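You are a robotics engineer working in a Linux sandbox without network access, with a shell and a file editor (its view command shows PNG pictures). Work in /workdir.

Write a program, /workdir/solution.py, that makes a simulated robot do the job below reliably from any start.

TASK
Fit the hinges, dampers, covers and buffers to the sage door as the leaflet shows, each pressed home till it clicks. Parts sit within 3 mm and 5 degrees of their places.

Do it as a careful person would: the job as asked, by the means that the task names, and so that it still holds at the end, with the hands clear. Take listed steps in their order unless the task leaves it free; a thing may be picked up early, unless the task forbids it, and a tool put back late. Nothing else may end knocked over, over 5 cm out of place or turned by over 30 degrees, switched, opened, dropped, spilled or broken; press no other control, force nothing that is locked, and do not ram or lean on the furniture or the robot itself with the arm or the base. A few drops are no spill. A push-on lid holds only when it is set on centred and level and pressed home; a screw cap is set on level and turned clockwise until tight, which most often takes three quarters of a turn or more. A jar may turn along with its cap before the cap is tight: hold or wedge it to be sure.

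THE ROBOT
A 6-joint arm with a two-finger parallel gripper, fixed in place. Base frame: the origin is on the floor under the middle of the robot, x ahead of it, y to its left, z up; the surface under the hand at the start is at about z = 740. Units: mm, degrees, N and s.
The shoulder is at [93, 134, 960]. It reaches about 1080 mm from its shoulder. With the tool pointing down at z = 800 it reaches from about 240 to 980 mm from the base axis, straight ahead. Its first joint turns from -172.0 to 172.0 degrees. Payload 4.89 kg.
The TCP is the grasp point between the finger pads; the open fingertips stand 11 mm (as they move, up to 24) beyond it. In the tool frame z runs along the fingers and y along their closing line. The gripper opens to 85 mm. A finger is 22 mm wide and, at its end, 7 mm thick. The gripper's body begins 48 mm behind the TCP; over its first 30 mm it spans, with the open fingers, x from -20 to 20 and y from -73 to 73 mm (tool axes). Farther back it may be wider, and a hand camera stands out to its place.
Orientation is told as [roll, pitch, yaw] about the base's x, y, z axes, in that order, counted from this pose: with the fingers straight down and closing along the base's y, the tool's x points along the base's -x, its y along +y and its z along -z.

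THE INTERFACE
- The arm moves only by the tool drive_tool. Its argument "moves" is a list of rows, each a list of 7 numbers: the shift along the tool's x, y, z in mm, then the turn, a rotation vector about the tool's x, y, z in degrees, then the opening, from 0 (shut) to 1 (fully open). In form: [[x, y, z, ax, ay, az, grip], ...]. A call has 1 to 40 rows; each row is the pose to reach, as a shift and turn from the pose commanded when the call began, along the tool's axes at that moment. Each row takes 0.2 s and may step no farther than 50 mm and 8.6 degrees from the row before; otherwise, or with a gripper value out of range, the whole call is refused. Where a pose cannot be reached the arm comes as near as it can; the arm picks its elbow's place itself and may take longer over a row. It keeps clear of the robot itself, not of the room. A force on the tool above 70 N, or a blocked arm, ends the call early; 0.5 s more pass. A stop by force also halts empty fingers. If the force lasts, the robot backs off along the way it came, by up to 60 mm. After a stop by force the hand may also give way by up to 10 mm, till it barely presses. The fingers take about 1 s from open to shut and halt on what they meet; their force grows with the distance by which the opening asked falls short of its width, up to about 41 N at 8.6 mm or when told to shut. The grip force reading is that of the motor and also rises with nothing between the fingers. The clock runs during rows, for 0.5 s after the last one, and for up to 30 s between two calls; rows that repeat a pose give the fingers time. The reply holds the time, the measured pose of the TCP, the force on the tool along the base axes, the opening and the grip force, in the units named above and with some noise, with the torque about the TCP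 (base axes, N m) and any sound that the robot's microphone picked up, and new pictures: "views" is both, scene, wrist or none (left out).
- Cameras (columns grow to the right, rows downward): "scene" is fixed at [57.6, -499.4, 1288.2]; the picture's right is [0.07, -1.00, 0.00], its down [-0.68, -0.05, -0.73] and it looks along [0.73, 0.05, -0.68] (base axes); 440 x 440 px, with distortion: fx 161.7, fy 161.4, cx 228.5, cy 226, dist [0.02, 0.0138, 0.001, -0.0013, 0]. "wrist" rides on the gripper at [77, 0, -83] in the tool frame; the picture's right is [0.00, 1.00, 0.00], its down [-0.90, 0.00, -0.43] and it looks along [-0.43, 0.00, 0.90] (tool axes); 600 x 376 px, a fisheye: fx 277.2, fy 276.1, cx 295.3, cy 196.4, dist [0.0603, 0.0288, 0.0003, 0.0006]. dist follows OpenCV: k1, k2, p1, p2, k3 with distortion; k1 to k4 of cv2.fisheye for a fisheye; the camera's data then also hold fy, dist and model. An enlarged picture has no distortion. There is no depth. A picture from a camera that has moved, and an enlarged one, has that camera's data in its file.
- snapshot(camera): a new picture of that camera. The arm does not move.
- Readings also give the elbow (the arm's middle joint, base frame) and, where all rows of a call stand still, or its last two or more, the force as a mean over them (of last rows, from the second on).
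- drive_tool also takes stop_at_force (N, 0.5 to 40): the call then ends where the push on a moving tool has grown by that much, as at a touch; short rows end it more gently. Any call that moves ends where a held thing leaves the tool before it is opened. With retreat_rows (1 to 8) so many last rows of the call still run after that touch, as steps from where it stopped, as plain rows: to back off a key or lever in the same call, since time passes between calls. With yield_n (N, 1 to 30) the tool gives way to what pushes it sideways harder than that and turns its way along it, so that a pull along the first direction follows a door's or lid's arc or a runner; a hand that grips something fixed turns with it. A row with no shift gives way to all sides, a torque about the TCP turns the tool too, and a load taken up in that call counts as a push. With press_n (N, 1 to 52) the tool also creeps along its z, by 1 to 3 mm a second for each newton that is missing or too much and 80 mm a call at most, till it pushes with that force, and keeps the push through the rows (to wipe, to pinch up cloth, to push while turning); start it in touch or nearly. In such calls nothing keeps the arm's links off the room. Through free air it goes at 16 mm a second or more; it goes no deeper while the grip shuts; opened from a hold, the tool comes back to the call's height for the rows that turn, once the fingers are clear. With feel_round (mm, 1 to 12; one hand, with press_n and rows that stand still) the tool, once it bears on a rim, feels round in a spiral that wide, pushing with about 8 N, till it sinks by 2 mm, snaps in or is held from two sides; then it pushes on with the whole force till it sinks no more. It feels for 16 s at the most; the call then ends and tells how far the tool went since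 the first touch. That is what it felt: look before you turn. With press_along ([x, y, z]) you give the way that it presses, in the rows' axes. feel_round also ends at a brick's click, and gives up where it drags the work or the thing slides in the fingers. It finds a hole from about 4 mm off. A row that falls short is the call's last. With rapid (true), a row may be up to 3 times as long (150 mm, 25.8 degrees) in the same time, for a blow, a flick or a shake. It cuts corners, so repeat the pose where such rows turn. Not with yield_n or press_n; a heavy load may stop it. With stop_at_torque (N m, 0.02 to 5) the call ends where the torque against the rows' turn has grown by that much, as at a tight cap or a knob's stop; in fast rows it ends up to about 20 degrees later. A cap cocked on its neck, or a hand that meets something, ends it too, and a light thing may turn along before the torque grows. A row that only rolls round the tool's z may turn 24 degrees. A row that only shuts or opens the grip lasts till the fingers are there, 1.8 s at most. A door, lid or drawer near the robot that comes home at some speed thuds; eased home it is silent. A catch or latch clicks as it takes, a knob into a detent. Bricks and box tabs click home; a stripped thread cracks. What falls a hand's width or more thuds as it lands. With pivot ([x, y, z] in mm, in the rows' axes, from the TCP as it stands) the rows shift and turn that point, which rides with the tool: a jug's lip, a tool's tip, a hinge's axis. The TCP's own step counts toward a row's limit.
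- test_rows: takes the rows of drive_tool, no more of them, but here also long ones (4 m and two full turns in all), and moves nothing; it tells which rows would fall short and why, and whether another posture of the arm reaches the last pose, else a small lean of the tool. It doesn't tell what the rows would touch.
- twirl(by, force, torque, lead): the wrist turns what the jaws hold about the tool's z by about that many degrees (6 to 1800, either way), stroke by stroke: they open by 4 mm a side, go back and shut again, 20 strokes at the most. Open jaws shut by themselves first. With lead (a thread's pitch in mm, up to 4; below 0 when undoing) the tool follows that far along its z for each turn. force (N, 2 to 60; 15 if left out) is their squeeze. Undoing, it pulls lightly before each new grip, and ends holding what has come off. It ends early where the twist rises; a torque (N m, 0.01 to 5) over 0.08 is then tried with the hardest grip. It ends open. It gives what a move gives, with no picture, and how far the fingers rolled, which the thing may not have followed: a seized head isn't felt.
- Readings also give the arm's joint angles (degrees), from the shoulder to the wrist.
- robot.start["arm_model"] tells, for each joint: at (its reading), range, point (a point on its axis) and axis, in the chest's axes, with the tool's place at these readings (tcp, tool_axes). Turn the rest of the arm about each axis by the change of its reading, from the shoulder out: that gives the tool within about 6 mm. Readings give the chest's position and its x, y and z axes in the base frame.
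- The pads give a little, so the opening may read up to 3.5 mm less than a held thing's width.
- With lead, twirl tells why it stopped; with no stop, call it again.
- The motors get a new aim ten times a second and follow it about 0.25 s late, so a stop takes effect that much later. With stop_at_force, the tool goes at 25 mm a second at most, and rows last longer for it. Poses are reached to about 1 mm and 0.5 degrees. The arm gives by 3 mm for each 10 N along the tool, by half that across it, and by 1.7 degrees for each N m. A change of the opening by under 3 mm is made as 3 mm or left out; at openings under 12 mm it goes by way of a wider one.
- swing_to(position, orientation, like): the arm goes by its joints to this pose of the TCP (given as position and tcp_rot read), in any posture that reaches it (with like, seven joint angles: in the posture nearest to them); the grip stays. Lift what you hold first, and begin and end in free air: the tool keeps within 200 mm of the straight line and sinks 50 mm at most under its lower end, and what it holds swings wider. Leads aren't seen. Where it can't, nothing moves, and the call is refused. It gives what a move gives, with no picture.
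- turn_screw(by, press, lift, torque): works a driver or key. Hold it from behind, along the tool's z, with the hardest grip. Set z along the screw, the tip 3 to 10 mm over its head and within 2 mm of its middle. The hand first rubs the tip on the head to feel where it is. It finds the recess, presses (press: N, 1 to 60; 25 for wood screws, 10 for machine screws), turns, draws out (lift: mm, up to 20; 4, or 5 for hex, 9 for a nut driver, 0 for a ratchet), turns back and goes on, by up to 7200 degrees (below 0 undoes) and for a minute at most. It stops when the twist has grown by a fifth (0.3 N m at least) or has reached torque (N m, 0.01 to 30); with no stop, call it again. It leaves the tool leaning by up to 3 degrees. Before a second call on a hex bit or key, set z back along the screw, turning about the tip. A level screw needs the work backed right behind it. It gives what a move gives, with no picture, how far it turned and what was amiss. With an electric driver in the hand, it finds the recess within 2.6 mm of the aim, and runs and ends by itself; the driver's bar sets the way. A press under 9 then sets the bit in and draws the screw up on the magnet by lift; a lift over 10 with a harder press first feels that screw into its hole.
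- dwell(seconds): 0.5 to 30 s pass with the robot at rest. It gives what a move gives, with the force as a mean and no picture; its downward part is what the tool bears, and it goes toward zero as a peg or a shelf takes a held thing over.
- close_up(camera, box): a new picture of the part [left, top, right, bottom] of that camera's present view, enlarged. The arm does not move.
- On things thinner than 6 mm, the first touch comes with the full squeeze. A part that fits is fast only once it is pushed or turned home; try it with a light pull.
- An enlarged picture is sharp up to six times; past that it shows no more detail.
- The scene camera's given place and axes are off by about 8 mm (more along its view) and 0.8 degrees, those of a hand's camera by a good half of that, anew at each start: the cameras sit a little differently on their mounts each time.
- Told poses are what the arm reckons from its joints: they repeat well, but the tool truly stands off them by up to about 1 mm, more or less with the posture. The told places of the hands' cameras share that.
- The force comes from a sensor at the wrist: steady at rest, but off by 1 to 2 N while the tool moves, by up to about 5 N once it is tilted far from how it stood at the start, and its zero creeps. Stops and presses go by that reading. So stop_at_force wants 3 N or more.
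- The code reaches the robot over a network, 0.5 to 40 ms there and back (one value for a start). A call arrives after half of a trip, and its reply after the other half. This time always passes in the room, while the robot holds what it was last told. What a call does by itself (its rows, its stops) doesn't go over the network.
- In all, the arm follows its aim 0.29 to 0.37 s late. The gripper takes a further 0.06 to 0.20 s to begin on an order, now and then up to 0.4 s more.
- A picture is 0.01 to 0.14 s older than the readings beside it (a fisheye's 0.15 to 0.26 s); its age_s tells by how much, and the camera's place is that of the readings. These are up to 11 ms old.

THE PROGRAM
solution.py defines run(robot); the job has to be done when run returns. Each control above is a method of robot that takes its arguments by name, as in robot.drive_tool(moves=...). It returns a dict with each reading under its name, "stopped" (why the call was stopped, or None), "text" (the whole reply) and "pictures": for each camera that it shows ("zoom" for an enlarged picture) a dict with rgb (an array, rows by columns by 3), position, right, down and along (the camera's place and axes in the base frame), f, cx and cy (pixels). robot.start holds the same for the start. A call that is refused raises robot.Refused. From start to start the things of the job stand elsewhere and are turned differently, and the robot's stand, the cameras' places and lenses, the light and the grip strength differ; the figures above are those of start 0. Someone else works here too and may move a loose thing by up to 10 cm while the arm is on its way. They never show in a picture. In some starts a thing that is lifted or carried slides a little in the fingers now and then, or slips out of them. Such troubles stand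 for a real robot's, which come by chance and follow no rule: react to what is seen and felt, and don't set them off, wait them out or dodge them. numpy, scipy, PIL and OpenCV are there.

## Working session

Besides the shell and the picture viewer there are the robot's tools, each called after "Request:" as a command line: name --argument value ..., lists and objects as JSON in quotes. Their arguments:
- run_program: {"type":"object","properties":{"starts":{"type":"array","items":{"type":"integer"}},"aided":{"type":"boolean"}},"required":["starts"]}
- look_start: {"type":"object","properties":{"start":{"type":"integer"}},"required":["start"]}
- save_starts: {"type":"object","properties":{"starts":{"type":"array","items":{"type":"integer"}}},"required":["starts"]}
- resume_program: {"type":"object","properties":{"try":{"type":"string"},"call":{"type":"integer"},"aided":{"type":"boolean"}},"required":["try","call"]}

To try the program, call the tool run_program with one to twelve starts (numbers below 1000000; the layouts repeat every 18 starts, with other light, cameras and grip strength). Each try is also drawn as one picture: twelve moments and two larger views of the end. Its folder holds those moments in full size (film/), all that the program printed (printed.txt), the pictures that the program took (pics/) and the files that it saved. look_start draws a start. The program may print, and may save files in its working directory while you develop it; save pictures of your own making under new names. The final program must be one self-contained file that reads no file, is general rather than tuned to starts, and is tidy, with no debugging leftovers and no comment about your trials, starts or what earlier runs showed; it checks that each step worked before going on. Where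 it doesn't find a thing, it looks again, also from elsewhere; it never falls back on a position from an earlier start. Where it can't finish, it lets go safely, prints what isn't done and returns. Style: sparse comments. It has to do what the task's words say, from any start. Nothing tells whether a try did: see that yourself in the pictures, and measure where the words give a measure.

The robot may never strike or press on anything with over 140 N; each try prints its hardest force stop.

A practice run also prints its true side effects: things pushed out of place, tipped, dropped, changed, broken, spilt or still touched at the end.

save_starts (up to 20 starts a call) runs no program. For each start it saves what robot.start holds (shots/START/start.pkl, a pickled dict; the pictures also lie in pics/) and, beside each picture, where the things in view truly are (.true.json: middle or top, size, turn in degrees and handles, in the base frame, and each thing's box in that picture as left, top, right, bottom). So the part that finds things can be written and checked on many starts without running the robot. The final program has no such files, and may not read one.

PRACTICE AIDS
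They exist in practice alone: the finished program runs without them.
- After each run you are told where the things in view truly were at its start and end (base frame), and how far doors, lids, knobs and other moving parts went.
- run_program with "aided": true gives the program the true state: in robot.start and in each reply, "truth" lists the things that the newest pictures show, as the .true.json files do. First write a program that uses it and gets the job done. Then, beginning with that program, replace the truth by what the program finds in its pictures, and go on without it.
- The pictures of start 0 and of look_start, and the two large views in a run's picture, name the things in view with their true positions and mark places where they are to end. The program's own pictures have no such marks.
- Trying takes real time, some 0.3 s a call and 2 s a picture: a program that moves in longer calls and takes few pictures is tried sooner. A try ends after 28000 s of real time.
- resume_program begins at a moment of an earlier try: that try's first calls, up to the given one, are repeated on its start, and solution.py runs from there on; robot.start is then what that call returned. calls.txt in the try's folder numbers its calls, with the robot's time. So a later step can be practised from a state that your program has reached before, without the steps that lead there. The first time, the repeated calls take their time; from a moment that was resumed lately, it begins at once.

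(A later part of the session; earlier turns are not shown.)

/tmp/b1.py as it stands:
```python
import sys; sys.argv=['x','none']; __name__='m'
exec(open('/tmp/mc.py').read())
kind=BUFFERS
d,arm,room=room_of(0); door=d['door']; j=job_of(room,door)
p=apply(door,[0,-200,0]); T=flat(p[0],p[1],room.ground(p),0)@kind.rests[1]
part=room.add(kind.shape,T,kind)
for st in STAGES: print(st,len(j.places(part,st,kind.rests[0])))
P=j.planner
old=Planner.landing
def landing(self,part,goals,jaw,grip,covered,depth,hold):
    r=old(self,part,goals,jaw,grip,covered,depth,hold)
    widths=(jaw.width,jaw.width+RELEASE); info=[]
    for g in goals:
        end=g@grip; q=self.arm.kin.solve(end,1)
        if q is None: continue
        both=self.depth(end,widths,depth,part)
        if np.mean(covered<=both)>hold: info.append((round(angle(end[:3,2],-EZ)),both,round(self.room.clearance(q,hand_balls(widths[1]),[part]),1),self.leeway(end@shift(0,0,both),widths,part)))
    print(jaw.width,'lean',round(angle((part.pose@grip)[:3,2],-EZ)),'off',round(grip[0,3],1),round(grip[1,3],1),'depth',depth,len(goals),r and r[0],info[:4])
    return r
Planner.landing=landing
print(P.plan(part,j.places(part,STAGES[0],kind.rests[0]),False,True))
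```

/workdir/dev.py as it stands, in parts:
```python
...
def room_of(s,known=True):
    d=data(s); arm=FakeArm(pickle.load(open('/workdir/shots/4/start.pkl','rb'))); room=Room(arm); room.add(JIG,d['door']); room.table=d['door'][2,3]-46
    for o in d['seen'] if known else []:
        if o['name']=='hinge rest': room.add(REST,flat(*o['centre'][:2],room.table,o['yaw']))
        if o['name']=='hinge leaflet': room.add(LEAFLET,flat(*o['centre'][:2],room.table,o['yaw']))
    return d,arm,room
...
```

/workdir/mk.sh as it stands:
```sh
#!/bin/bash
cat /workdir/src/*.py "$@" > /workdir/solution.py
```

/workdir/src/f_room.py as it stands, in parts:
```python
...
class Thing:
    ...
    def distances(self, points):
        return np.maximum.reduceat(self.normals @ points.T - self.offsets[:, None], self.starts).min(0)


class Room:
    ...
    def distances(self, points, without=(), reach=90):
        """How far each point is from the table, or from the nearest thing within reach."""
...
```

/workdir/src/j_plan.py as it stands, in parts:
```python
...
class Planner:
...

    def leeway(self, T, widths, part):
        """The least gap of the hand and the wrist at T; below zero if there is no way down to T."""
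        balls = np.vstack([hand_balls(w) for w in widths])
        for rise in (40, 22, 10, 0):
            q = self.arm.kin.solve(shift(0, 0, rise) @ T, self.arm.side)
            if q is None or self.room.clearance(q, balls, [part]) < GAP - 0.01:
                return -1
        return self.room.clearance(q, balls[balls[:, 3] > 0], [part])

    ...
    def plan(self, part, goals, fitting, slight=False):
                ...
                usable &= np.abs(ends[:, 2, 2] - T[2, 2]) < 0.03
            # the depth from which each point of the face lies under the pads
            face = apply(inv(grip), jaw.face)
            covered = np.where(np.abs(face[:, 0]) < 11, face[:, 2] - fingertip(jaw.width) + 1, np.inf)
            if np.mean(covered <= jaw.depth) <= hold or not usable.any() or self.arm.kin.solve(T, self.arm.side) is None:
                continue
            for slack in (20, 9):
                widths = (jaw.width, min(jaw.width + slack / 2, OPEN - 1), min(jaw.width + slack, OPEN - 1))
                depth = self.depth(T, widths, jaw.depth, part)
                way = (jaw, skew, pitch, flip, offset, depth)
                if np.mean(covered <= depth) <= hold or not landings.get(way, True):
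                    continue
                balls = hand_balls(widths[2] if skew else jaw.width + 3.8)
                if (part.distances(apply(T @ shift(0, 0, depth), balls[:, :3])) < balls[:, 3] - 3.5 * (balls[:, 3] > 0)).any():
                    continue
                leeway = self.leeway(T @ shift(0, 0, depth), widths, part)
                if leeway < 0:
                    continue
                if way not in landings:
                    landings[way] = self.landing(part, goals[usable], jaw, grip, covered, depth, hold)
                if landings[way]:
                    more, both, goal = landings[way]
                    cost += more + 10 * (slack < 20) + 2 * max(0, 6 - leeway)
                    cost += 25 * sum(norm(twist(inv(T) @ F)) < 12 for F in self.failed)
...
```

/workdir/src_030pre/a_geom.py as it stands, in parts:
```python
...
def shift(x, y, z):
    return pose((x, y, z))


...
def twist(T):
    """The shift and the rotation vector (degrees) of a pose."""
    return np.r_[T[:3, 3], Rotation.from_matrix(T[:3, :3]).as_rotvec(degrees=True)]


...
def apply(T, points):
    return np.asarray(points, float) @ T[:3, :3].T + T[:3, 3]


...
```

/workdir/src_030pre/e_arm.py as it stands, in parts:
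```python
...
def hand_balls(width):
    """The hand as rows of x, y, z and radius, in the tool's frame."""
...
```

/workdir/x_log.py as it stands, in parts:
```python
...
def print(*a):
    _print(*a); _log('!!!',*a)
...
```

```bash
cd /workdir && sed -i 's/STAGES\[0\],kind.rests\[0\]),False,True/STAGES[1],kind.rests[0]),False,True/; s/info\[:4\]/info/; s/info.append((round(angle(end\[:3,2\],-EZ)),both,/info.append((round(heading((inv(door)@end)[:3,2])),round(end[2,0],1),float(both),/' /tmp/b1.py; OMP_NUM_THREADS=1 python3 /tmp/b1.py 2>&1 | grep -v 'None \[\]' | sed 's/np.float64//g' | cut -c1-260 | head -24; python3 - <<'EOF'
import sys; sys.argv=['x','none']; __name__='m'
exec(open('/tmp/mc.py').read())
d,arm,room=room_of(0); print(twist(d['door']), arm.kin.low, arm.kin.high, arm.kin.length, arm.kin.link, arm.kin.offset)
EOF
```

```text
(0, 0, -6) 12
(0, -82, 0) 12
(-60, -5, -6) 12
(60, -5, -6) 12
(-70, -82, 0) 12
(70, -82, 0) 12
12.3 lean 10 off 0.0 13.1 depth 2.0 12 None [(30, (1.0), 2.0, -55.7, -1), (120, (1.0), 2.0, -54.0, -1), (180, (1.0), 2.0, -26.9, -1), (-150, (1.0), 2.0, -20.9, -1), (-30, (1.0), 2.0, -20.9, -1)]
12.3 lean 10 off 0.0 -13.1 depth 2.0 12 None [(30, (-1.0), 2.0, -55.7, -1), (60, (-1.0), 2.0, -62.6, -1), (90, (-1.0), 2.0, -62.6, -1), (120, (-1.0), 2.0, -54.0, -1), (180, (-1.0), 2.0, -32.9, -1), (-30, (-1.0), 2.0, -32.9, -1)]
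12.3 lean 10 off 0.0 13.1 depth 2.0 12 None [(30, (-1.0), 2.0, -55.7, -1), (60, (-1.0), 2.0, -62.6, -1), (90, (-1.0), 2.0, -62.6, -1), (120, (-1.0), 2.0, -54.0, -1), (180, (-1.0), 2.0, -32.9, -1), (-30, (-1.0), 2.0, -32.9, -1)]
12.3 lean 10 off -0.0 -13.1 depth 2.0 12 None [(30, (1.0), 2.0, -55.7, -1), (120, (1.0), 2.0, -54.0, -1), (180, (1.0), 2.0, -26.9, -1), (-150, (1.0), 2.0, -20.9, -1), (-30, (1.0), 2.0, -20.9, -1)]
4.7 lean 10 off 0.0 13.0 depth 3 12 None [(30, (1.0), 3.0, -55.3, -1), (120, (1.0), 3.0, -53.3, -1), (180, (1.0), 3.0, -26.9, -1), (-150, (1.0), 3.0, -20.9, -1), (-30, (1.0), 3.0, -20.9, -1)]
4.7 lean 10 off 0.0 -13.0 depth 3 12 None [(30, (-1.0), 3.0, -55.3, -1), (60, (-1.0), 3.0, -62.7, -1), (90, (-1.0), 3.0, -62.6, -1), (120, (-1.0), 3.0, -53.3, -1), (180, (-1.0), 3.0, -32.9, -1), (-30, (-1.0), 3.0, -32.9, -1)]
4.7 lean 10 off 0.0 13.0 depth 3 12 None [(30, (-1.0), 3.0, -55.3, -1), (60, (-1.0), 3.0, -62.7, -1), (90, (-1.0), 3.0, -62.6, -1), (120, (-1.0), 3.0, -53.3, -1), (180, (-1.0), 3.0, -32.9, -1), (-30, (-1.0), 3.0, -32.9, -1)]
4.7 lean 10 off -0.0 -13.0 depth 3 12 None [(30, (1.0), 3.0, -55.3, -1), (120, (1.0), 3.0, -53.3, -1), (180, (1.0), 3.0, -26.9, -1), (-150, (1.0), 3.0, -20.9, -1), (-30, (1.0), 3.0, -20.9, -1)]
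None
[ 556.36 -555.96  785.26   -0.     -0.   -135.12] [-170.  -95.    2.  -66. -170. -175.] [170. 112. 164. 273. 170. 175.] 242.0356042674442 99.98627325200441 134.02891090848092
```

```bash
cd /workdir && python3 - <<'EOF'
def sub(path, old, new):
    s=open(path).read(); assert s.count(old)==1,(path,old,s.count(old)); open(path,'w').write(s.replace(old,new))
sub('src/j_plan.py','''                depth = self.depth(T, widths, jaw.depth, part)
                way = (jaw, skew, pitch, flip, offset, depth)
                if np.mean(covered <= depth) <= hold or not landings.get(way, True):
                    continue
                balls = hand_balls(widths[2] if skew else jaw.width + 3.8)
                if (part.distances(apply(T @ shift(0, 0, depth), balls[:, :3])) < balls[:, 3] - 3.5 * (balls[:, 3] > 0)).any():
                    continue
''','''                depth = self.depth(T, widths, self.astride(T, widths[2] if skew else jaw.width + 3.8, jaw.depth, part), part)
                way = (jaw, skew, pitch, flip, offset, depth)
                if np.mean(covered <= depth) <= hold or not landings.get(way, True):
                    continue
''')
sub('src/j_plan.py','''    def leeway(self''','''    def astride(self, T, width, most, part):
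        """How far the tool can go on from T, up to most, before the hand meets the part itself."""
        balls = hand_balls(width)
        for depth in np.arange(most, -3, -0.75):
            if (part.distances(apply(T, balls[:, :3]) + depth * T[:3, 2]) >= np.maximum(balls[:, 3] - 3.5, 0)).all():
                return depth
        return -np.inf

    def leeway(self''')
EOF
export OMP_NUM_THREADS=1; (V=1 timeout 400 python3 /tmp/mc.py 4 16 2 > /tmp/mc0.txt 2>&1 &) ; V=1 timeout 400 python3 /tmp/mc.py 4 16 1; cat /tmp/mc0.txt
```

```text
BAD 8 1 rest 1 [-69. 139. -29.] r896 yaw -168 1 NONE(45s)
OK  17 1 rest 1 [-425.  104.  -38.] r844 yaw -76 2 stage[w4.7 20/70 c119 40s] fit[w12.3 10/80 c145 0s]
OK  14 0 rest 0 [-177.  -37.    6.] r696 yaw -132 1 fit[w12.3 10/80 c154 0s]
OK  14 0 rest 0 [-267. -127.  -40.] r660 yaw 90 1 fit[w12.3 10/80 c154 0s]
OK  1 0 rest 0 [433. 202. -40.] r931 yaw 36 1 fit[w12.3 10/80 c151 0s]
OK  8 0 rest 1 [-201. -174.  -38.] r639 yaw 34 2 stage[w4.7 30/60 c92 12s] fit[w12.3 10/80 c158 0s]
OK  7 1 rest 0 [ 376. -231.  -40.] r480 yaw 10 1 fit[w12.3 10/80 c147 0s]
OK  2 1 rest 0 [-394.   51.   -8.] r878 yaw 127 1 fit[w12.3 10/80 c148 0s]
OK  3 1 rest 1 [306. -11. -38.] r622 yaw -86 2 stage[w4.7 30/60 c92 12s] fit[w12.3 10/80 c150 0s]
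OK  4 1 rest 1 [-317.  135.  -38.] r891 yaw -24 2 stage[w4.7 30/60 c93 10s] fit[w12.3 10/80 c149 0s]
OK  13 1 rest 1 [ 272. -160.  -38.] r480 yaw 119 2 stage[w4.7 30/60 c93 11s] fit[w12.3 10/80 c149 0s]
OK  3 0 rest 1 [325. 162. -38.] r796 yaw -100 2 stage[w4.7 30/60 c92 10s] fit[w12.3 10/80 c156 0s]
OK  11 0 rest 1 [-196. -149.  -38.] r617 yaw -85 2 stage[w4.7 30/60 c93 11s] fit[w12.3 10/80 c156 0s]
OK  0 1 rest 1 [ 417. -179.  -38.] r727 yaw -51 2 stage[w4.7 30/60 c87 6s] fit[w12.3 10/80 c153 0s]
OK  6 1 rest 1 [  81. -238.  -38.] r387 yaw -28 2 stage[w4.7 30/60 c82 7s] fit[w12.3 10/80 c147 0s]
OK  7 0 rest 1 [294. 166. -38.] r814 yaw -32 2 stage[w4.7 30/60 c93 7s] fit[w12.3 10/80 c149 0s]
buffer 15 of 16
OK  15 0 rest 0 [ 283. -207.  -40.] r546 yaw 36 1 fit[w12.3 10/80 c152 0s]
OK  5 1 rest 1 [-281. -224.  -38.] r629 yaw -171 2 stage[w4.7 30/60 c92 9s] fit[w12.3 10/80 c151 0s]
OK  3 1 rest 0 [-315.  -47.  -40.] r775 yaw 61 1 fit[w12.3 10/80 c150 0s]
OK  10 1 rest 0 [120. 205. -40.] r858 yaw 66 2 stage[w12.3 30/30 c49 2s] fit[w12.3 10/80 c146 0s]
OK  6 0 rest 0 [-139.  -10.    6.] r660 yaw 141 1 fit[w12.3 10/80 c149 0s]
BAD 3 1 rest 1 [-164.  184.  -38.] r887 yaw -100 1 NONE(48s)
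OK  10 1 rest 1 [-356. -155.  -38.] r535 yaw 48 2 stage[w4.7 30/60 c86 10s] fit[w12.3 10/80 c146 0s]
OK  1 1 rest 1 [314.  53. -38.] r747 yaw -169 2 stage[w4.7 30/60 c91 8s] fit[w12.3 10/80 c146 0s]
OK  10 1 rest 1 [326. -44. -38.] r720 yaw 51 2 stage[w4.7 30/60 c86 10s] fit[w12.3 10/80 c146 0s]
OK  10 0 rest 1 [296. -16. -38.] r727 yaw -21 2 stage[w4.7 30/60 c86 9s] fit[w12.3 10/80 c154 0s]
OK  11 0 rest 1 [-255. -203.  -38.] r602 yaw 59 2 stage[w4.7 30/60 c92 11s] fit[w12.3 10/80 c156 0s]
OK  9 1 rest 1 [239. -59. -38.] r632 yaw 161 2 stage[w4.7 30/60 c92 11s] fit[w12.3 10/80 c148 0s]
OK  17 0 rest 0 [  93. -197.  -40.] r437 yaw -173 1 fit[w12.3 10/80 c151 0s]
OK  3 1 rest 1 [-361.  -38.  -38.] r812 yaw -94 2 stage[w4.7 30/60 c92 7s] fit[w12.3 10/80 c150 0s]
OK  11 1 rest 1 [394. 103. -38.] r850 yaw -108 2 stage[w4.7 30/60 c92 7s] fit[w12.3 10/80 c148 0s]
OK  9 1 rest 1 [170.  11.   8.] r690 yaw 105 3 stage[w12.3 80/10 c66 12s] stage[w12.3 0/0 c0 0s] fit[w12.3 10/80 c148 0s]
buffer 15 of 16
```

```bash
cd /workdir; export OMP_NUM_THREADS=1; (timeout 270 python3 /tmp/mc.py 1 60 2 > /tmp/mc0.txt 2>&1;  timeout 270 python3 /tmp/mc.py 0 50 2 >> /tmp/mc0.txt 2>&1 ) & timeout 270 python3 /tmp/mc.py 2 60 1;  timeout 270 python3 /tmp/mc.py 3 60 1; wait; cat /tmp/mc0.txt
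```

```text
damper 60 of 60
BAD 8 1 rest 3 [-69. 139. -31.] r896 yaw -168 1 NONE(7s)
BAD 17 1 rest 2 [-425.  104.  -32.] r844 yaw -76 1 NONE(3s)
arm cover 58 of 60
cup cover 60 of 60
OK  5 0 rest 9 [-314. -229.  -28.] r646 yaw 134 5 stage[w20 3/40 c141 1s] stage[w17.8 0/34 c28 2s] stage[w17.8 26/70 c62 1s] stage[w17.8 40/27 c44 0s]
hinge 50 of 50
```

```bash
cd /workdir && cat /tmp/dg.sh; ./mk.sh x_log.py x_drop.py && python3 -c "import ast;ast.parse(open('solution.py').read())"
```

```text
#!/bin/bash
# dg.sh run 'from' 'to' n
awk "/===== $2/{p=1;next} /=====/{p=0} p" runs/$1/log.txt | grep -v "   fit \|  fit \|touch\|push\|in hand\|took\|heard\|picked\|None" | sed 's/array//g; s/^\[ *\([0-9]*\)\.[0-9] c[0-9]* /[/; s/  */ /g' | cut -c1-150 | awk '{k=$0; sub(/^[^ ]* /,"",k); if(!(k in s)){s[k]=1; print}}' | head -${3:-12}
echo
```

Request:
run_program --starts '[123,124,125,126,127,128]' --aided true

```text
start 123: the program ran to its end; ended at 997 s after 595 calls; force stops 0; side effects: none; picture: runs/030_start123/film.png
truly, at the start (base frame, mm): press-in hinge middle [677.0, 274.0, 762.0], turned 127.0 degrees; press-in hinge middle [567.0, 303.0, 753.0], turned -176.0 degrees; cup cover middle [807.0, -341.0, 744.0], turned -6.0 degrees; cup cover middle [478.0, -206.0, 744.0], turned 94.0 degrees; hinge damper middle [750.0, -272.0, 750.0], turned 174.0 degrees; hinge damper middle [843.0, -437.0, 750.0], turned 133.0 degrees; arm cover middle [625.0, -230.0, 745.0], turned 170.0 degrees; arm cover middle [774.0, -481.0, 745.0], turned -7.0 degrees; door buffer middle [940.0, 358.0, 746.0], turned 37.0 degrees; door buffer middle [541.0, -67.0, 746.0], turned -26.0 degrees; bored sage door middle [735.0, 0.0, 776.0], turned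 -90.0 degrees; hinge rest middle [738.0, 365.0, 756.0], turned -91.0 degrees
truly, at the end (base frame, mm): press-in hinge middle [852.0, -110.0, 793.0], turned -90.0 degrees; press-in hinge middle [851.0, 110.0, 793.0], turned -90.0 degrees; cup cover middle [811.0, -110.0, 790.0], turned -90.0 degrees; cup cover middle [810.0, 109.0, 790.0], turned -89.0 degrees; hinge damper middle [847.0, 110.0, 811.0], turned -90.0 degrees; hinge damper middle [848.0, -110.0, 811.0], turned -90.0 degrees; arm cover middle [883.0, 110.0, 806.0], turned -90.0 degrees; arm cover middle [968.0, -22.0, 753.0], turned -106.0 degrees; door buffer middle [893.0, 226.0, 749.0], turned 90.0 degrees; door buffer middle [650.0, 149.0, 787.0], turned -8.0 degrees; bored sage door middle [735.0, -1.0, 776.0], turned -90.0 degrees
left hinge: the arm was stopped on its way
left cup cover: the arm was stopped on its way
right cup cover: the arm was stopped on its way
right cup cover: the cup cover didn't find its seat
right damper: the arm was stopped on its way
right damper: the damper isn't where it was
left arm cover: the arm was stopped on its way
right arm cover: no arm cover to be had
right arm cover: no arm cover to be had
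right arm cover: no arm cover to be had
right arm cover: no arm cover to be had
left buffer: the arm was stopped on its way
left buffer: the arm was stopped on its way
right buffer: the arm was stopped on its way
right buffer: no buffer to be had
right buffer: no buffer to be had
right buffer: no buffer to be had
right buffer: no buffer to be had
not fitted: right arm cover, right buffer

start 124: the program ran to its end; ended at 787 s after 482 calls; force stops 0; side effects: none; picture: runs/030_start124/film.png
truly, at the start (base frame, mm): press-in hinge middle [601.0, 473.0, 753.0], turned -147.0 degrees; press-in hinge middle [866.0, 493.0, 753.0], turned -165.0 degrees; cup cover middle [628.0, -234.0, 744.0], turned 91.0 degrees; cup cover middle [961.0, -110.0, 744.0], turned -36.0 degrees; hinge damper middle [743.0, -200.0, 750.0], turned -173.0 degrees; hinge damper middle [741.0, -258.0, 750.0], turned -15.0 degrees; arm cover middle [865.0, -107.0, 745.0], turned 141.0 degrees; arm cover middle [665.0, -115.0, 745.0], turned 167.0 degrees; door buffer middle [670.0, 650.0, 746.0], turned -63.0 degrees; door buffer middle [560.0, 107.0, 746.0], turned -146.0 degrees; bored sage door middle [735.0, 150.0, 776.0], turned -90.0 degrees; hinge rest middle [747.0, 483.0, 756.0], turned -92.0 degrees
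truly, at the end (base frame, mm): press-in hinge middle [851.0, 41.0, 793.0], turned -90.0 degrees; press-in hinge middle [851.0, 261.0, 793.0], turned -90.0 degrees; cup cover middle [810.0, 261.0, 790.0], turned -90.0 degrees; cup cover middle [810.0, 41.0, 790.0], turned -90.0 degrees; hinge damper middle [847.0, 261.0, 811.0], turned -90.0 degrees; hinge damper middle [899.0, 82.0, 754.0], turned 2.0 degrees; arm cover middle [883.0, 41.0, 806.0], turned 90.0 degrees; arm cover middle [883.0, 261.0, 806.0], turned -90.0 degrees; door buffer middle [650.0, 0.0, 787.0], turned 174.0 degrees; door buffer middle [650.0, 300.0, 787.0], turned -95.0 degrees; bored sage door middle [735.0, 151.0, 776.0], turned -90.0 degrees; hinge leaflet middle [1034.0, 191.0, 873.0], turned -101.0 degrees
left hinge: the arm was stopped on its way
left cup cover: the arm was stopped on its way
right cup cover: the cup cover isn't where it was
left damper: the arm was stopped on its way
left damper: the damper isn't where it was
right damper: no damper to be had
right damper: no damper to be had
right damper: no damper to be had
right damper: no damper to be had
left arm cover: the arm was stopped on its way
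left buffer: the arm was stopped on its way
right buffer: the arm was stopped on its way
not fitted: right damper

start 125: the program ran to its end; ended at 1058 s after 589 calls; force stops 0; side effects: none; picture: runs/030_start125/film.png
truly, at the start (base frame, mm): press-in hinge middle [782.0, 410.0, 768.0], turned 118.0 degrees; press-in hinge middle [559.0, 408.0, 753.0], turned -83.0 degrees; cup cover middle [791.0, -423.0, 744.0], turned -70.0 degrees; cup cover middle [537.0, -466.0, 744.0], turned -68.0 degrees; hinge damper middle [835.0, -349.0, 750.0], turned -157.0 degrees; hinge damper middle [703.0, -246.0, 750.0], turned 20.0 degrees; arm cover middle [887.0, -262.0, 745.0], turned 158.0 degrees; arm cover middle [615.0, -260.0, 745.0], turned -175.0 degrees; door buffer middle [636.0, 448.0, 746.0], turned 99.0 degrees
truly, at the end (base frame, mm): press-in hinge middle [801.0, -110.0, 793.0], turned -90.0 degrees; press-in hinge middle [801.0, 110.0, 793.0], turned -90.0 degrees; cup cover middle [760.0, -110.0, 790.0], turned -90.0 degrees; cup cover middle [760.0, 110.0, 790.0], turned -90.0 degrees; hinge damper middle [797.0, -110.0, 811.0], turned -90.0 degrees; hinge damper middle [797.0, 110.0, 811.0], turned -90.0 degrees; arm cover middle [833.0, -110.0, 806.0], turned -91.0 degrees; arm cover middle [833.0, 110.0, 806.0], turned 90.0 degrees; door buffer middle [600.0, -149.0, 787.0], turned 151.0 degrees; door buffer middle [601.0, 151.0, 787.0], turned 2.0 degrees; bored sage door middle [685.0, 0.0, 776.0], turned -90.0 degrees
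left hinge: the arm was stopped on its way
right hinge: the hinge isn't where it was
left cup cover: the arm was stopped on its way
left cup cover: the arm was stopped on its way
right cup cover: the fingers missed the cup cover
right cup cover: the arm was stopped on its way
left damper: the arm was stopped on its way
right damper: the arm was stopped on its way
right arm cover: the arm was stopped on its way
right arm cover: the arm cover didn't find its seat
left buffer: the arm was stopped on its way
all parts are fitted

start 126: the program ran to its end; ended at 849 s after 516 calls; force stops 0; side effects: none; picture: runs/030_start126/film.png
truly, at the start (base frame, mm): press-in hinge middle [836.0, -239.0, 770.0], turned -173.0 degrees; press-in hinge middle [607.0, -245.0, 753.0], turned -128.0 degrees; cup cover middle [425.0, -800.0, 744.0], turned 3.0 degrees; cup cover middle [329.0, -900.0, 744.0], turned -58.0 degrees; hinge damper middle [416.0, -456.0, 750.0], turned 142.0 degrees; hinge damper middle [244.0, -741.0, 750.0], turned -126.0 degrees; arm cover middle [317.0, -409.0, 745.0], turned -160.0 degrees; arm cover middle [235.0, -640.0, 745.0], turned 102.0 degrees; door buffer middle [496.0, -373.0, 746.0], turned 26.0 degrees
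truly, at the end (base frame, mm): press-in hinge middle [714.0, -559.0, 793.0], turned -135.0 degrees; press-in hinge middle [559.0, -715.0, 793.0], turned -135.0 degrees; cup cover middle [556.0, -774.0, 756.0], turned -47.0 degrees; cup cover middle [685.0, -530.0, 790.0], turned -135.0 degrees; hinge damper middle [711.0, -556.0, 811.0], turned -135.0 degrees; hinge damper middle [556.0, -712.0, 811.0], turned -135.0 degrees; arm cover middle [737.0, -582.0, 806.0], turned -135.0 degrees; arm cover middle [582.0, -737.0, 806.0], turned 45.0 degrees; door buffer middle [388.0, -602.0, 787.0], turned -58.0 degrees; door buffer middle [600.0, -389.0, 787.0], turned 117.0 degrees; bored sage door middle [554.0, -555.0, 776.0], turned -135.0 degrees
right hinge: the arm was stopped on its way
left cup cover: the arm was stopped on its way
right cup cover: no cup cover to be had
right cup cover: no cup cover to be had
right cup cover: no cup cover to be had
right cup cover: no cup cover to be had
left damper: the arm was stopped on its way
right damper: the arm was stopped on its way
left arm cover: the arm was stopped on its way
right arm cover: the arm was stopped on its way
left buffer: the arm was stopped on its way
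right buffer: the arm was stopped on its way
not fitted: right cup cover

start 127: the program ran to its end; ended at 6056 s after 2935 calls; force stops 0; side effects: none; picture: runs/030_start127/film.png
truly, at the start (base frame, mm): press-in hinge middle [265.0, 871.0, 762.0], turned -27.0 degrees; press-in hinge middle [153.0, 603.0, 753.0], turned 20.0 degrees; cup cover middle [710.0, 358.0, 744.0], turned -52.0 degrees; cup cover middle [915.0, 293.0, 744.0], turned 34.0 degrees; hinge damper middle [594.0, 169.0, 750.0], turned -23.0 degrees; hinge damper middle [767.0, 253.0, 750.0], turned -44.0 degrees; arm cover middle [810.0, 395.0, 745.0], turned -99.0 degrees; arm cover middle [764.0, 189.0, 745.0], turned -42.0 degrees; door buffer middle [397.0, 703.0, 748.0], turned 127.0 degrees; door buffer middle [304.0, 460.0, 748.0], turned -134.0 degrees; bored sage door middle [484.0, 484.0, 776.0], turned -45.0 degrees
truly, at the end (base frame, mm): press-in hinge middle [479.0, 655.0, 803.0], turned -45.0 degrees; press-in hinge middle [634.0, 498.0, 795.0], turned -45.0 degrees; cup cover middle [604.0, 470.0, 793.0], turned -45.0 degrees; cup cover middle [560.0, 636.0, 752.0], turned 68.0 degrees; hinge damper middle [574.0, 479.0, 804.0], turned -38.0 degrees; hinge damper middle [501.0, 707.0, 758.0], turned 147.0 degrees; arm cover middle [425.0, 427.0, 797.0], turned -105.0 degrees; arm cover middle [485.0, 487.0, 798.0], turned -45.0 degrees; door buffer middle [397.0, 703.0, 748.0], turned 127.0 degrees; door buffer middle [304.0, 460.0, 748.0], turned -134.0 degrees; bored sage door middle [473.0, 495.0, 783.0], turned -45.0 degrees; hinge leaflet middle [697.0, 720.0, 873.0], turned -31.0 degrees
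the way
left damper: something is in the way
left damper: the damper slipped out
left damper: something is in the way
left damper: something is in the way
left damper: something is in the way
left damper: something is in the way
left damper: the damper isn't where it was
left damper: the damper isn't where it was
right damper: the damper isn't where it was
right damper: the arm was stopped on its way
right damper: no damper to be had
right damper: the damper didn't find its seat
right damper: the damper didn't find its seat
right damper: the damper didn't find its seat
right damper: the damper didn't find its seat
right damper: the damper didn't find its seat
right damper: the damper didn't find its seat
right damper: the damper didn't find its seat
right damper: the damper didn't find its seat
right damper: the damper didn't find its seat
right damper: the damper didn't find its seat
right damper: the damper didn't find its seat
left arm cover: the arm was stopped on its way
left arm cover: something is in the way
left arm cover: something is in the way
left arm cover: something is in the way
left arm cover: something is in the way
left arm cover: the arm cover didn't find its seat
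left arm cover: something is in the way
left arm cover: something is in the way
left arm cover: the arm was stopped on its way
left arm cover: something is in the way
left arm cover: the arm cover isn't where it was
left arm cover: something is under the fingers
left arm cover: the arm cover isn't where it was
right arm cover: the arm was stopped on its way
right arm cover: something is under the fingers
right arm cover: something is under the fingers
right arm cover: the arm cover isn't where it was
right arm cover: the arm cover didn't find its seat
right arm cover: the arm cover didn't find its seat
right arm cover: the arm cover didn't find its seat
right arm cover: the arm cover didn't find its seat
right arm cover: the arm cover didn't find its seat
right arm cover: the arm cover didn't find its seat
right arm cover: the arm was stopped on its way
right arm cover: the arm cover isn't where it was
left buffer: no buffer to be had
left buffer: no buffer to be had
left buffer: no buffer to be had
left buffer: no buffer to be had
right buffer: no buffer to be had
right buffer: no buffer to be had
right buffer: no buffer to be had
right buffer: no buffer to be had
not fitted: left cup cover, left damper, right damper, left arm cover, right arm cover, left buffer, right buffer

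start 128: the program ran to its end; ended at 2577 s after 1380 calls; force stops 0; side effects: none; picture: runs/030_start128/film.png
truly, at the start (base frame, mm): press-in hinge middle [792.0, 553.0, 754.0], turned -100.0 degrees; press-in hinge middle [867.0, 424.0, 753.0], turned -28.0 degrees; cup cover middle [633.0, -303.0, 744.0], turned -152.0 degrees; cup cover middle [853.0, -315.0, 744.0], turned 23.0 degrees; hinge damper middle [540.0, -86.0, 750.0], turned -179.0 degrees; hinge damper middle [788.0, -168.0, 750.0], turned -38.0 degrees; arm cover middle [539.0, -161.0, 745.0], turned -125.0 degrees; arm cover middle [621.0, -211.0, 745.0], turned -6.0 degrees; door buffer middle [600.0, 396.0, 746.0], turned -60.0 degrees; door buffer middle [640.0, 461.0, 746.0], turned -139.0 degrees; bored sage door middle [735.0, 100.0, 776.0], turned -90.0 degrees; hinge rest middle [730.0, 445.0, 756.0], turned -90.0 degrees
truly, at the end (base frame, mm): press-in hinge middle [851.0, 209.0, 793.0], turned -90.0 degrees; press-in hinge middle [850.0, -11.0, 793.0], turned -90.0 degrees; cup cover middle [651.0, 98.0, 790.0], turned -90.0 degrees; cup cover middle [804.0, -11.0, 790.0], turned -90.0 degrees; hinge damper middle [846.0, -11.0, 811.0], turned -90.0 degrees; hinge damper middle [847.0, 209.0, 811.0], turned -90.0 degrees; arm cover middle [883.0, 209.0, 806.0], turned -90.0 degrees; arm cover middle [911.0, 147.0, 753.0], turned 179.0 degrees; door buffer middle [649.0, -50.0, 787.0], turned -43.0 degrees; door buffer middle [650.0, 250.0, 787.0], turned 73.0 degrees; bored sage door middle [735.0, 99.0, 776.0], turned -90.0 degrees; hinge leaflet middle [1006.0, 45.0, 873.0], turned -92.0 degrees
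left hinge: the arm was stopped on its way
right hinge: something is in the way
right hinge: something is in the way
right hinge: something is in the way
right hinge: something is in the way
left cup cover: the arm was stopped on its way
left cup cover: something is in the way
left cup cover: something is in the way
left cup cover: the arm fell short
left cup cover: something is in the way
left cup cover: the arm fell short
left cup cover: something is in the way
left cup cover: something is in the way
left cup cover: the arm fell short
left cup cover: something is in the way
left cup cover: something is in the way
left cup cover: something is in the way
left cup cover: something is in the way
left cup cover: something is in the way
left cup cover: the arm fell short
left cup cover: the arm fell short
left cup cover: something is in the way
left cup cover: the arm fell short
left cup cover: something is under the fingers
right cup cover: the arm was stopped on its way
right cup cover: the cup cover isn't where it was
right cup cover: the cup cover isn't where it was
right cup cover: something is in the way
right cup cover: something is under the fingers
right cup cover: the cup cover left its seat
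right cup cover: the cup cover isn't where it was
right cup cover: the cup cover isn't where it was
left damper: the arm was stopped on its way
left damper: the damper didn't click
right damper: the arm was stopped on its way
left arm cover: the arm was stopped on its way
right arm cover: no arm cover to be had
right arm cover: no arm cover to be had
right arm cover: no arm cover to be had
right arm cover: no arm cover to be had
right buffer: the arm was stopped on its way
not fitted: left cup cover, right cup cover, right arm cover
```

```bash
cd /workdir; grep -v "   fit \|  fit \|took\|None" runs/030_start127/log.txt | sed 's/array//g; s/  */ /g' | cut -c1-170 | awk '/=====/{p=1} p' | head -90
```

```text
[ 16.0 c13 v4] ===== left hinge
[ 16.0 c13 v4] survey 0
[ 31.2 c27 v11] fixture REST [-347.2 40. -46.2] 0.88
[ 34.6 c29 v12] fixture LEAFLET [-15.9 319.6 -46. ] 0.88
[ 34.6 c29 v12] inspect [248.7 67.6 -38. ]
[ 40.9 c33 v14] identify [253.9 67.8 -38. ] 1328 34 -0.99 -> ('cup cover', ([248.8, 70.3, -42.1]), ([ 0., 0., -1.])) 1.2 2.3s
[ 40.9 c33 v14] inspect [293.3 166.2 -38. ]
[ 65.2 c37 v16] identify [293.2 165.9 -38. ] 596 17 -1.06 -> ('arm cover', ([293.3, 166.5, -40.3]), ([ 0., -0., -1.])) 1.14 1.8s
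[ 65.2 c37 v16] inspect [-109.8 -145.8 -38. ]
[ 71.7 c41 v18] identify [-109. -144.9 -38. ] 133 7 -0.21 -> ('buffer', ([-109.9, -144.7, -38.1]), ([0., 0., 1.])) 1.02 0.6s
[ 97.7 c43 v19] inspect [-194.8 64.3 2. ]
[ 101.9 c47 v21] identify [-213.4 91.4 -29. ] 124 8 -0.26 -> ('buffer', ([-215.8, 93.1, -37.6]), ([0.9 , 0.03, 0.43])) 0.89 2.9s
[ 101.9 c47 v21] inspect [439.3 166.2 -38. ]
[ 109.7 c51 v23] identify [441.5 164.4 -38. ] 1339 33 -0.97 -> ('cup cover', ([439.4, 169.4, -42.1]), ([ 0., 0., -1.])) 0.95 2.1s
[ 109.7 c51 v23] inspect [363.7 40.4 -38. ]
[ 116.1 c55 v25] identify [362.3 40.9 -38. ] 866 20 -0.43 -> ('damper', ([363.6, 36. , -35.4]), ([-0., 0., -1.])) 1.02 1.1s
[ 116.1 c55 v25] identify [406.3 -11.6 -38. ] 631 18 -0.88 -> ('arm cover', ([406. , -10.7, -40.3]), ([ 0., -0., -1.])) 1.28 1.1s
[ 116.1 c55 v25] inspect [ 296.4 -139.9 -38. ]
[ 122.6 c59 v27] identify [ 297.3 -140.9 -38. ] 778 21 -0.4 -> ('damper', ([ 300.2, -145.2, -35.4]), ([-0., -0., -1.])) 0.9 2.2s
[ 122.6 c59 v27] inspect [-304.1 -147. -38. ]
[ 130.2 c63 v29] identify [-310.7 -163.5 -38. ] 2446 57 -0.14 -> ('hinge', ([-317.7, -150.7, -33. ]), ([ 0. , 0.3 , -0.95])) 0.84 3.2s
[ 130.2 c63 v29] inspect [-436.4 117.3 -38. ]
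[ 137.6 c67 v31] identify [-423.4 115.8 -26. ] 2220 55 -0.33 -> ('hinge', ([-426.8, 118. , -24.2]), ([-0.05, 0.47, -0.88])) 0.83 6.0s
[ 137.6 c67 v31] stock {'hinge': 2, 'cup cover': 2, 'damper': 2, 'arm cover': 2, 'buffer': 2}
[ 137.6 c67 v31] pick hinge [-317.7 -150.7 -33. ] cost 28 w 17.8 open 38 lean 17/0 [ 0. 28. 33.08]
[ 153.2 c74 v32] picked True width 18.1 35.2 [0.2 0. 0.4 0. 0.16 0. ]
[ 156.0 c75 v32] DROP hinge at [-257.7 -6.1 64.6] row 3
[ 160.7 c77 v32] !!! left hinge: the arm was stopped on its way
[ 164.5 c80 v32] inspect [-253.4 -8.7 -38. ]
[ 168.0 c84 v34] identify [-288.4 -46.1 -26. ] 1138 41 -0.06 -> ('hinge', ([-288.6, -48.6, -25.5]), ([ 0.94, 0.24, -0.24])) 0.71 12.4s
[ 168.0 c84 v34] pick hinge [-426.8 118. -24.2] cost 46 w 17.8 open 38 lean 4/13 [ 0. 36.96 30.65]
[ 191.1 c91 v35] picked True width 18.1 34.9 [0.07 0. 0.18 0. 0.23 0. ]
[ 191.1 c91 v35] set down [ 0. -15.5 28.3]
[ 202.7 c96 v35] touch 1.03 lat [ 0.13 -0.89] True
[ 205.3 c98 v35] pick hinge [0. 0. 7.6] cost 29 w 17.8 open 38 lean 17/0 [ 0. 28. 33.08]
[ 215.2 c105 v36] picked True width 18.1 34.7 [-0.59 0. -0.33 0. 0.27 0. ]
[ 222.5 c108 v37] in hand [ 0.24 0.27 -0.06 0.14 0.33 -0.16] 0.81 free [ 0.23 0.26 -0.06 0.15 0.41 -0.15] 0.81
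[ 229.6 c112 v37] touch 1.05 lat [0.11 0.2 ] True
[ 231.2 c113 v37] push 2 [0.11 0.2 1.05] F [-0.03 -0.95 1.02] w 18.1
[ 239.6 c120 v38] touch 1.3 lat [0.07 0.64] True
[ 241.2 c121 v38] heard snap
[ 241.2 c121 v38] push 27 [-0.28 0.71 -0.2 ] F [-3.09 -5.25 20.24] w 0.0
[ 242.8 c122 v38] push 2 [-0.28 0.85 0.3 ] F [-0.24 -2.18 6.08] w 0.0
[ 244.1 c123 v38] ===== right hinge
[ 244.1 c123 v38] pick hinge [-288.6 -48.6 -25.5] cost 118 w 20 open 40 lean 47/34 [-37.28 -11. 16.73]
[ 257.2 c131 v39] picked True width 20.0 34.8 [-0.41 0. 0.5 -0. 0.06 0. ]
[ 257.2 c131 v39] set down [-48.5 15.1 29.4]
[ 265.4 c134 v39] STOP stopped in row 2: the held thing left the tool; the commanded pose is now the measured one [ 0.1 -0.1 1.4]
[ 269.6 c136 v39] touch -4.47 lat [0.43 0.32] True
[ 272.5 c138 v39] pick hinge [0. 0. 7.6] cost 29 w 17.8 open 38 lean 17/0 [ 0. 28. 33.08]
[ 275.8 c140 v40] !!! right hinge: the hinge isn't where it was
[ 277.1 c141 v40] inspect [0. 0. 2.]
[ 281.3 c145 v42] identify [-1.8 10.5 2. ] 3302 84 -0.21 -> ('hinge', ([-4.5, 0.4, 7.4]), ([-0. , 0.31, -0.95])) 0.82 2.6s
[ 281.3 c145 v42] pick hinge [-4.5 0.4 7.4] cost 29 w 17.8 open 38 lean 18/0 [ 0. 28. 33.08]
[ 298.2 c152 v43] picked True width 18.1 35.2 [ 0.29 0. -0.21 0. 0.09 0. ]
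[ 300.7 c154 v44] in hand [-0.48 0.24 -0.54 0.15 0.25 -0.08] 0.83 free [-0.48 0.24 -0.56 0.15 0.29 -0.08] 0.83
[ 306.7 c157 v44] touch 0.82 lat [-0.39 0.76] True
[ 308.3 c158 v44] push 2 [-0.39 0.76 0.92] F [ 0.2 -0.61 1.4 ] w 18.1
[ 316.8 c165 v45] touch 1.3 lat [0.16 0.25] True
[ 318.4 c166 v45] heard snap
[ 318.4 c166 v45] push 27 [ 0.37 0.18 -0.3 ] F [-4.78 -4.06 20.2 ] w 0.0
[ 320.1 c167 v45] push 2 [0.3 0.25 0.1 ] F [-0.94 -1.44 6. ] w 0.0
[ 321.3 c168 v45] ===== left cup cover
[ 321.3 c168 v45] pick cup cover [439.4 169.4 -42.1] cost 27 w 67.6 open 84 lean 0/0 [ 0. 0. 14.63]
[ 330.0 c173 v46] touch -0.06 lat [-0.15 0.02] True
[ 334.9 c176 v46] picked True width 68.0 34.1 [-0.42 0. -0.44 0. 0.29 0. ]
[ 339.4 c177 v46] DROP cup cover at [-109.2 102.9 44.4] row 16
[ 343.0 c179 v46] !!! left cup cover: the arm was stopped on its way
[ 347.9 c182 v46] inspect [-109.8 104. 8. ]
[ 351.5 c186 v48] identify [-49. 157.1 -29. ] 1193 32 -1.09 -> ('cup cover', ([-53.7, 160.6, -34.6]), ([ 0.08, 0.07, -0.99])) 0.99 2.3s
[ 351.5 c186 v48] pick cup cover [248.8 70.3 -42.1] cost 49 w 22.6 open 43 lean 0/0 [ 0. 0. 21.6]
[ 362.4 c191 v49] touch 0.11 lat [-0.51 -0.24] True
[ 366.4 c194 v49] picked True width 22.7 35.0 [-0.5 0. -0.45 0. -0. 0. ]
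[ 366.4 c194 v49] set down [ 0. 0. 19.1]
[ 378.7 c200 v49] touch 6.53 lat [0.01 0.32] True
[ 381.1 c202 v49] pick cup cover [ 0. 0. -2.] cost 27 w 67.6 open 84 lean 0/0 [ 0. 0. 14.63]
[ 383.4 c204 v50] !!! left cup cover: the cup cover isn't where it was
[ 384.7 c205 v50] inspect [0. 0. 2.]
[ 392.7 c210 v52] identify [-2.9 0.2 2. ] 1443 34 -0.88 -> ('cup cover', ([ 1. , -0.3, 3.8]), ([-0.04, -0.01, -1. ])) 1.39 2.7s
[ 392.7 c210 v52] pick cup cover [ 1. -0.3 3.8] cost 49 w 67.6 open 84 lean 11/10 [ 0. -2.71 15.9 ]
[ 406.9 c217 v53] picked True width 68.0 34.0 [ 0.57 0. 0.45 0. -0.09 0. ]
[ 414.3 c220 v54] in hand [ 0.36 0.17 0.95 -0.07 0.56 -0.05] 0.99 free [ 0.19 -0.02 1.21 -0.04 0.42 -0.03] 0.98
[ 418.5 c223 v54] !!! left cup cover: something is in the way
[ 419.7 c224 v54] set down [ 2.8 2.6 20.3]
[ 430.9 c229 v54] touch 0.2 lat [-0.42 0.57] True
[ 433.5 c231 v54] inspect [1.8 0.3 2. ]
[ 438.2 c235 v56] identify [1.5 0.2 2. ] 1544 36 -0.97 -> ('cup cover', ([1.5, 0.2, 2.1]), ([-0.03, 0.16, -0.99])) 1.27 2.8s
[ 438.2 c235 v56] pick cup cover [1.5 0.2 2.1] cost 40 w 67.6 open 84 lean 9/0 [ 0. -4.5 14.63]
[ 446.7 c238 v57] picked False width 84.8 0.0 False
[ 446.7 c238 v57] pick cup cover [2.3 1.2 4.5] cost 50 w 67.6 open 84 lean 9/10 [ 0. 2.71 15.9 ]
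```

View /workdir/runs/030_start127/film.png

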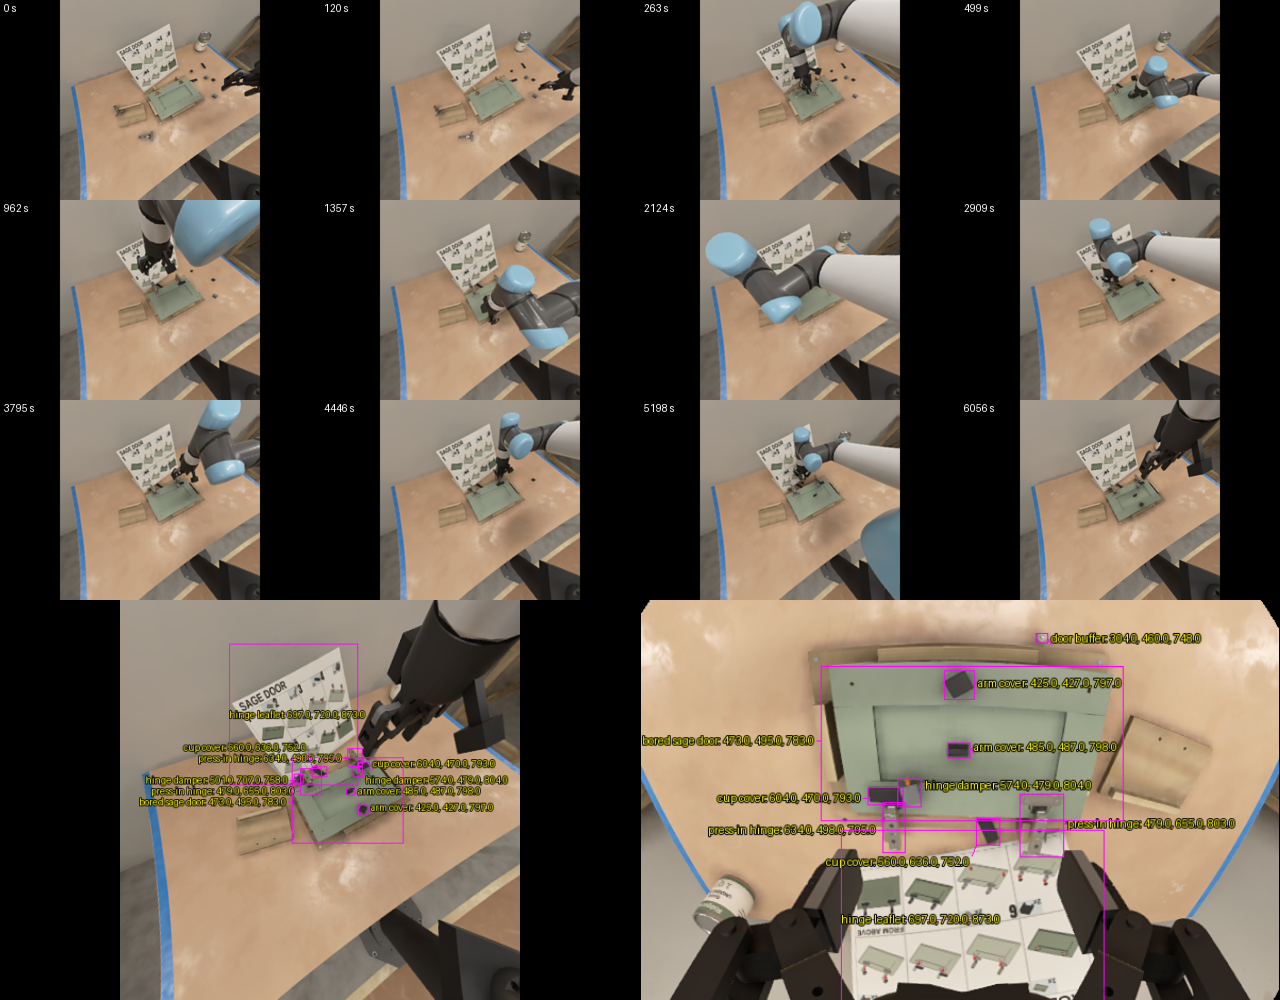

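```bash
cd /workdir && grep -h DROP runs/030_start12[34568]/log.txt | sed 's/^\[[^]]*\]//' | column -c 160; /tmp/dg.sh 030_start123 'left arm cover' 8; /tmp/dg.sh 030_start123 'right arm cover' 14; /tmp/dg.sh 030_start123 'right buffer' 10;  /tmp/dg.sh 030_start124 'left damper' 10; /tmp/dg.sh 030_start124 'right damper' 10; /tmp/dg.sh 030_start126 'left cup' 8; /tmp/dg.sh 030_start126 'right cup' 10
```

```text
[v84] pick arm cover [480.8 40. -40.6] cost 38 w 23.4 open 43 lean 2/0 [ 0. 0. 17.87]
[v85] DROP arm cover at [ 14.2 186. 74.3] row 12
[v85] !!! left arm cover: the arm was stopped on its way
[v85] inspect [ 14.2 185.9 -38. ]
[v87] identify [ 21.2 234. -38. ] 497 18 -0.95 -> ('arm cover', ([ 22. , 233.6, -34.2]), ([-0.77, -0.01, -0.63])) 0.88 5.1s
[v87] pick arm cover [ 230.1 -110.2 -40.3] cost 43 w 23.4 open 43 lean 0/0 [ 0. 0. 17.87]

[v90] !!! right arm cover: no arm cover to be had
[v90] inspect [ 22. 233.6 -38. ]
[v92] identify [ 21.2 233.7 -38. ] 508 18 -0.95 -> ('arm cover', ([ 21.5, 233.6, -34.2]), ([-0.78, 0. , -0.63])) 0.98 6.0s
[v92] inspect [ 21.5 233.6 -38. ]
[v94] identify [ 21.7 231.6 -38. ] 243 13 -1.2 -> ('arm cover', ([ 21.8, 233.4, -33.7]), ([ 0.77, 0.01, -0.64])) 1.06 2.2s
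[v94] inspect [ 21.8 233.4 -38. ]
[v96] identify [ 20.6 230.1 -38. ] 364 17 -1.15 -> ('arm cover', ([ 22. , 233.7, -34.5]), ([ 0.77, 0. , -0.64])) 1.05 2.8s

[v110] pick buffer [-348.3 186.2 -38. ] cost 86 w 4.7 open 25 lean 30/60 [-18.4 -3.24 -18.16]
[v111] set down [ -0. -19.3 18.9]
[v111] DROP buffer at [-229.2 164. 124. ] row 8
[v111] !!! right buffer: the arm was stopped on its way
[v111] inspect [-227.8 184.4 2. ]
[v114] inspect [-225.3 156.2 -38. ]
[v117] inspect [-226.1 156.5 -38. ]
[v118] inspect [-524.6 59.7 -38. ]
[v119] inspect [-487.7 6.5 -38. ]
[v120] survey 0

[v57] pick damper [407.2 6.3 -35.5] cost 34 w 23.4 open 43 lean 0/0 [ 0. 0. 19.87]
[v58] DROP damper at [-25.8 152.7 71. ] row 11
[v58] !!! left damper: the arm was stopped on its way
[v58] inspect [-26.2 148. -29. ]
[v60] inspect [ 64.5 157.8 -29. ]
[v62] identify [ 62.5 163.3 -29. ] 722 18 -0.53 -> ('damper', ([ 67.9, 164.2, -31.6]), ([ 0.4 , -0. , -0.92])) 0.96 8.1s
[v62] pick damper [349.4 8.5 -35.5] cost 34 w 23.4 open 43 lean 0/0 [ 0. 0. 19.87]
[v63] !!! left damper: the damper isn't where it was
[v63] inspect [349.4 8.5 -38. ]
[v65] identify [300.2 -27.8 -38. ] 907 21 -0.22 -> ('damper', ([296.7, -28.9, -35.5]), ([-0., -0., -1.])) 1.05 0.8s

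[v68] !!! right damper: no damper to be had
[v68] inspect [ 67.9 164.2 -29. ]
[v70] identify [ 60.7 162.8 -29. ] 721 20 -0.79 -> ('damper', ([ 68. , 164.4, -31.9]), ([ 0.37, 0.02, -0.93])) 0.94 4.3s
[v70] inspect [ 68. 164.4 -29. ]
[v72] identify [ 63.8 160. -29. ] 682 19 -0.71 -> ('damper', ([ 68. , 164.3, -31.5]), ([ 0.33, 0.02, -0.94])) 0.81 4.7s
[v72] inspect [ 68. 164.3 -29. ]
[v74] identify [ 62.8 163.6 -29. ] 726 18 -0.5 -> ('damper', ([ 67.8, 164.4, -31.9]), ([ 0.4 , 0. , -0.92])) 0.98 7.1s

[v42] pick cup cover [264.8 80.9 -42. ] cost 27 w 67.6 open 84 lean 0/0 [ 0. 0. 14.63]
[v43] pick cup cover [264.3 80.6 -42.1] cost 27 w 67.6 open 84 lean 0/0 [ 0. 0. 14.63]
[v44] DROP cup cover at [107.2 111.1 67.2] row 8
[v44] !!! left cup cover: the arm was stopped on its way
[v44] inspect [107.2 110.9 8. ]
[v46] inspect [154.3 154.5 -29. ]
[v48] identify [155.2 152.1 -29. ] 1104 31 -1.31 -> ('cup cover', ([154.2, 154.2, -29.8]), ([ 0.36, -0.12, 0.93])) 0.92 6.2s
[v48] pick cup cover [403.4 83.5 -42. ] cost 65 w 22.6 open 43 lean 10/10 [-3.93 0. 22.76]

[v52] !!! right cup cover: no cup cover to be had
[v52] inspect [154.2 154.2 -29. ]
[v54] identify [153.3 154.4 -29. ] 1070 32 -1.33 -> ('cup cover', ([154.9, 155.8, -30.3]), ([-0.34, 0.16, -0.93])) 0.92 6.8s
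[v54] inspect [154.9 155.8 -29. ]
[v56] identify [155.3 152.6 -29. ] 950 25 -1.17 -> ('cup cover', ([153.7, 155.2, -30.7]), ([ 0.34, 0.05, -0.94])) 1.12 3.3s
[v56] inspect [153.7 155.2 -29. ]
[v58] identify [155.4 151.9 -29. ] 1104 31 -1.35 -> ('cup cover', ([153.8, 155.1, -30. ]), ([ 0.34, 0.09, -0.94])) 0.95 4.7s
bash: column: command not found
```

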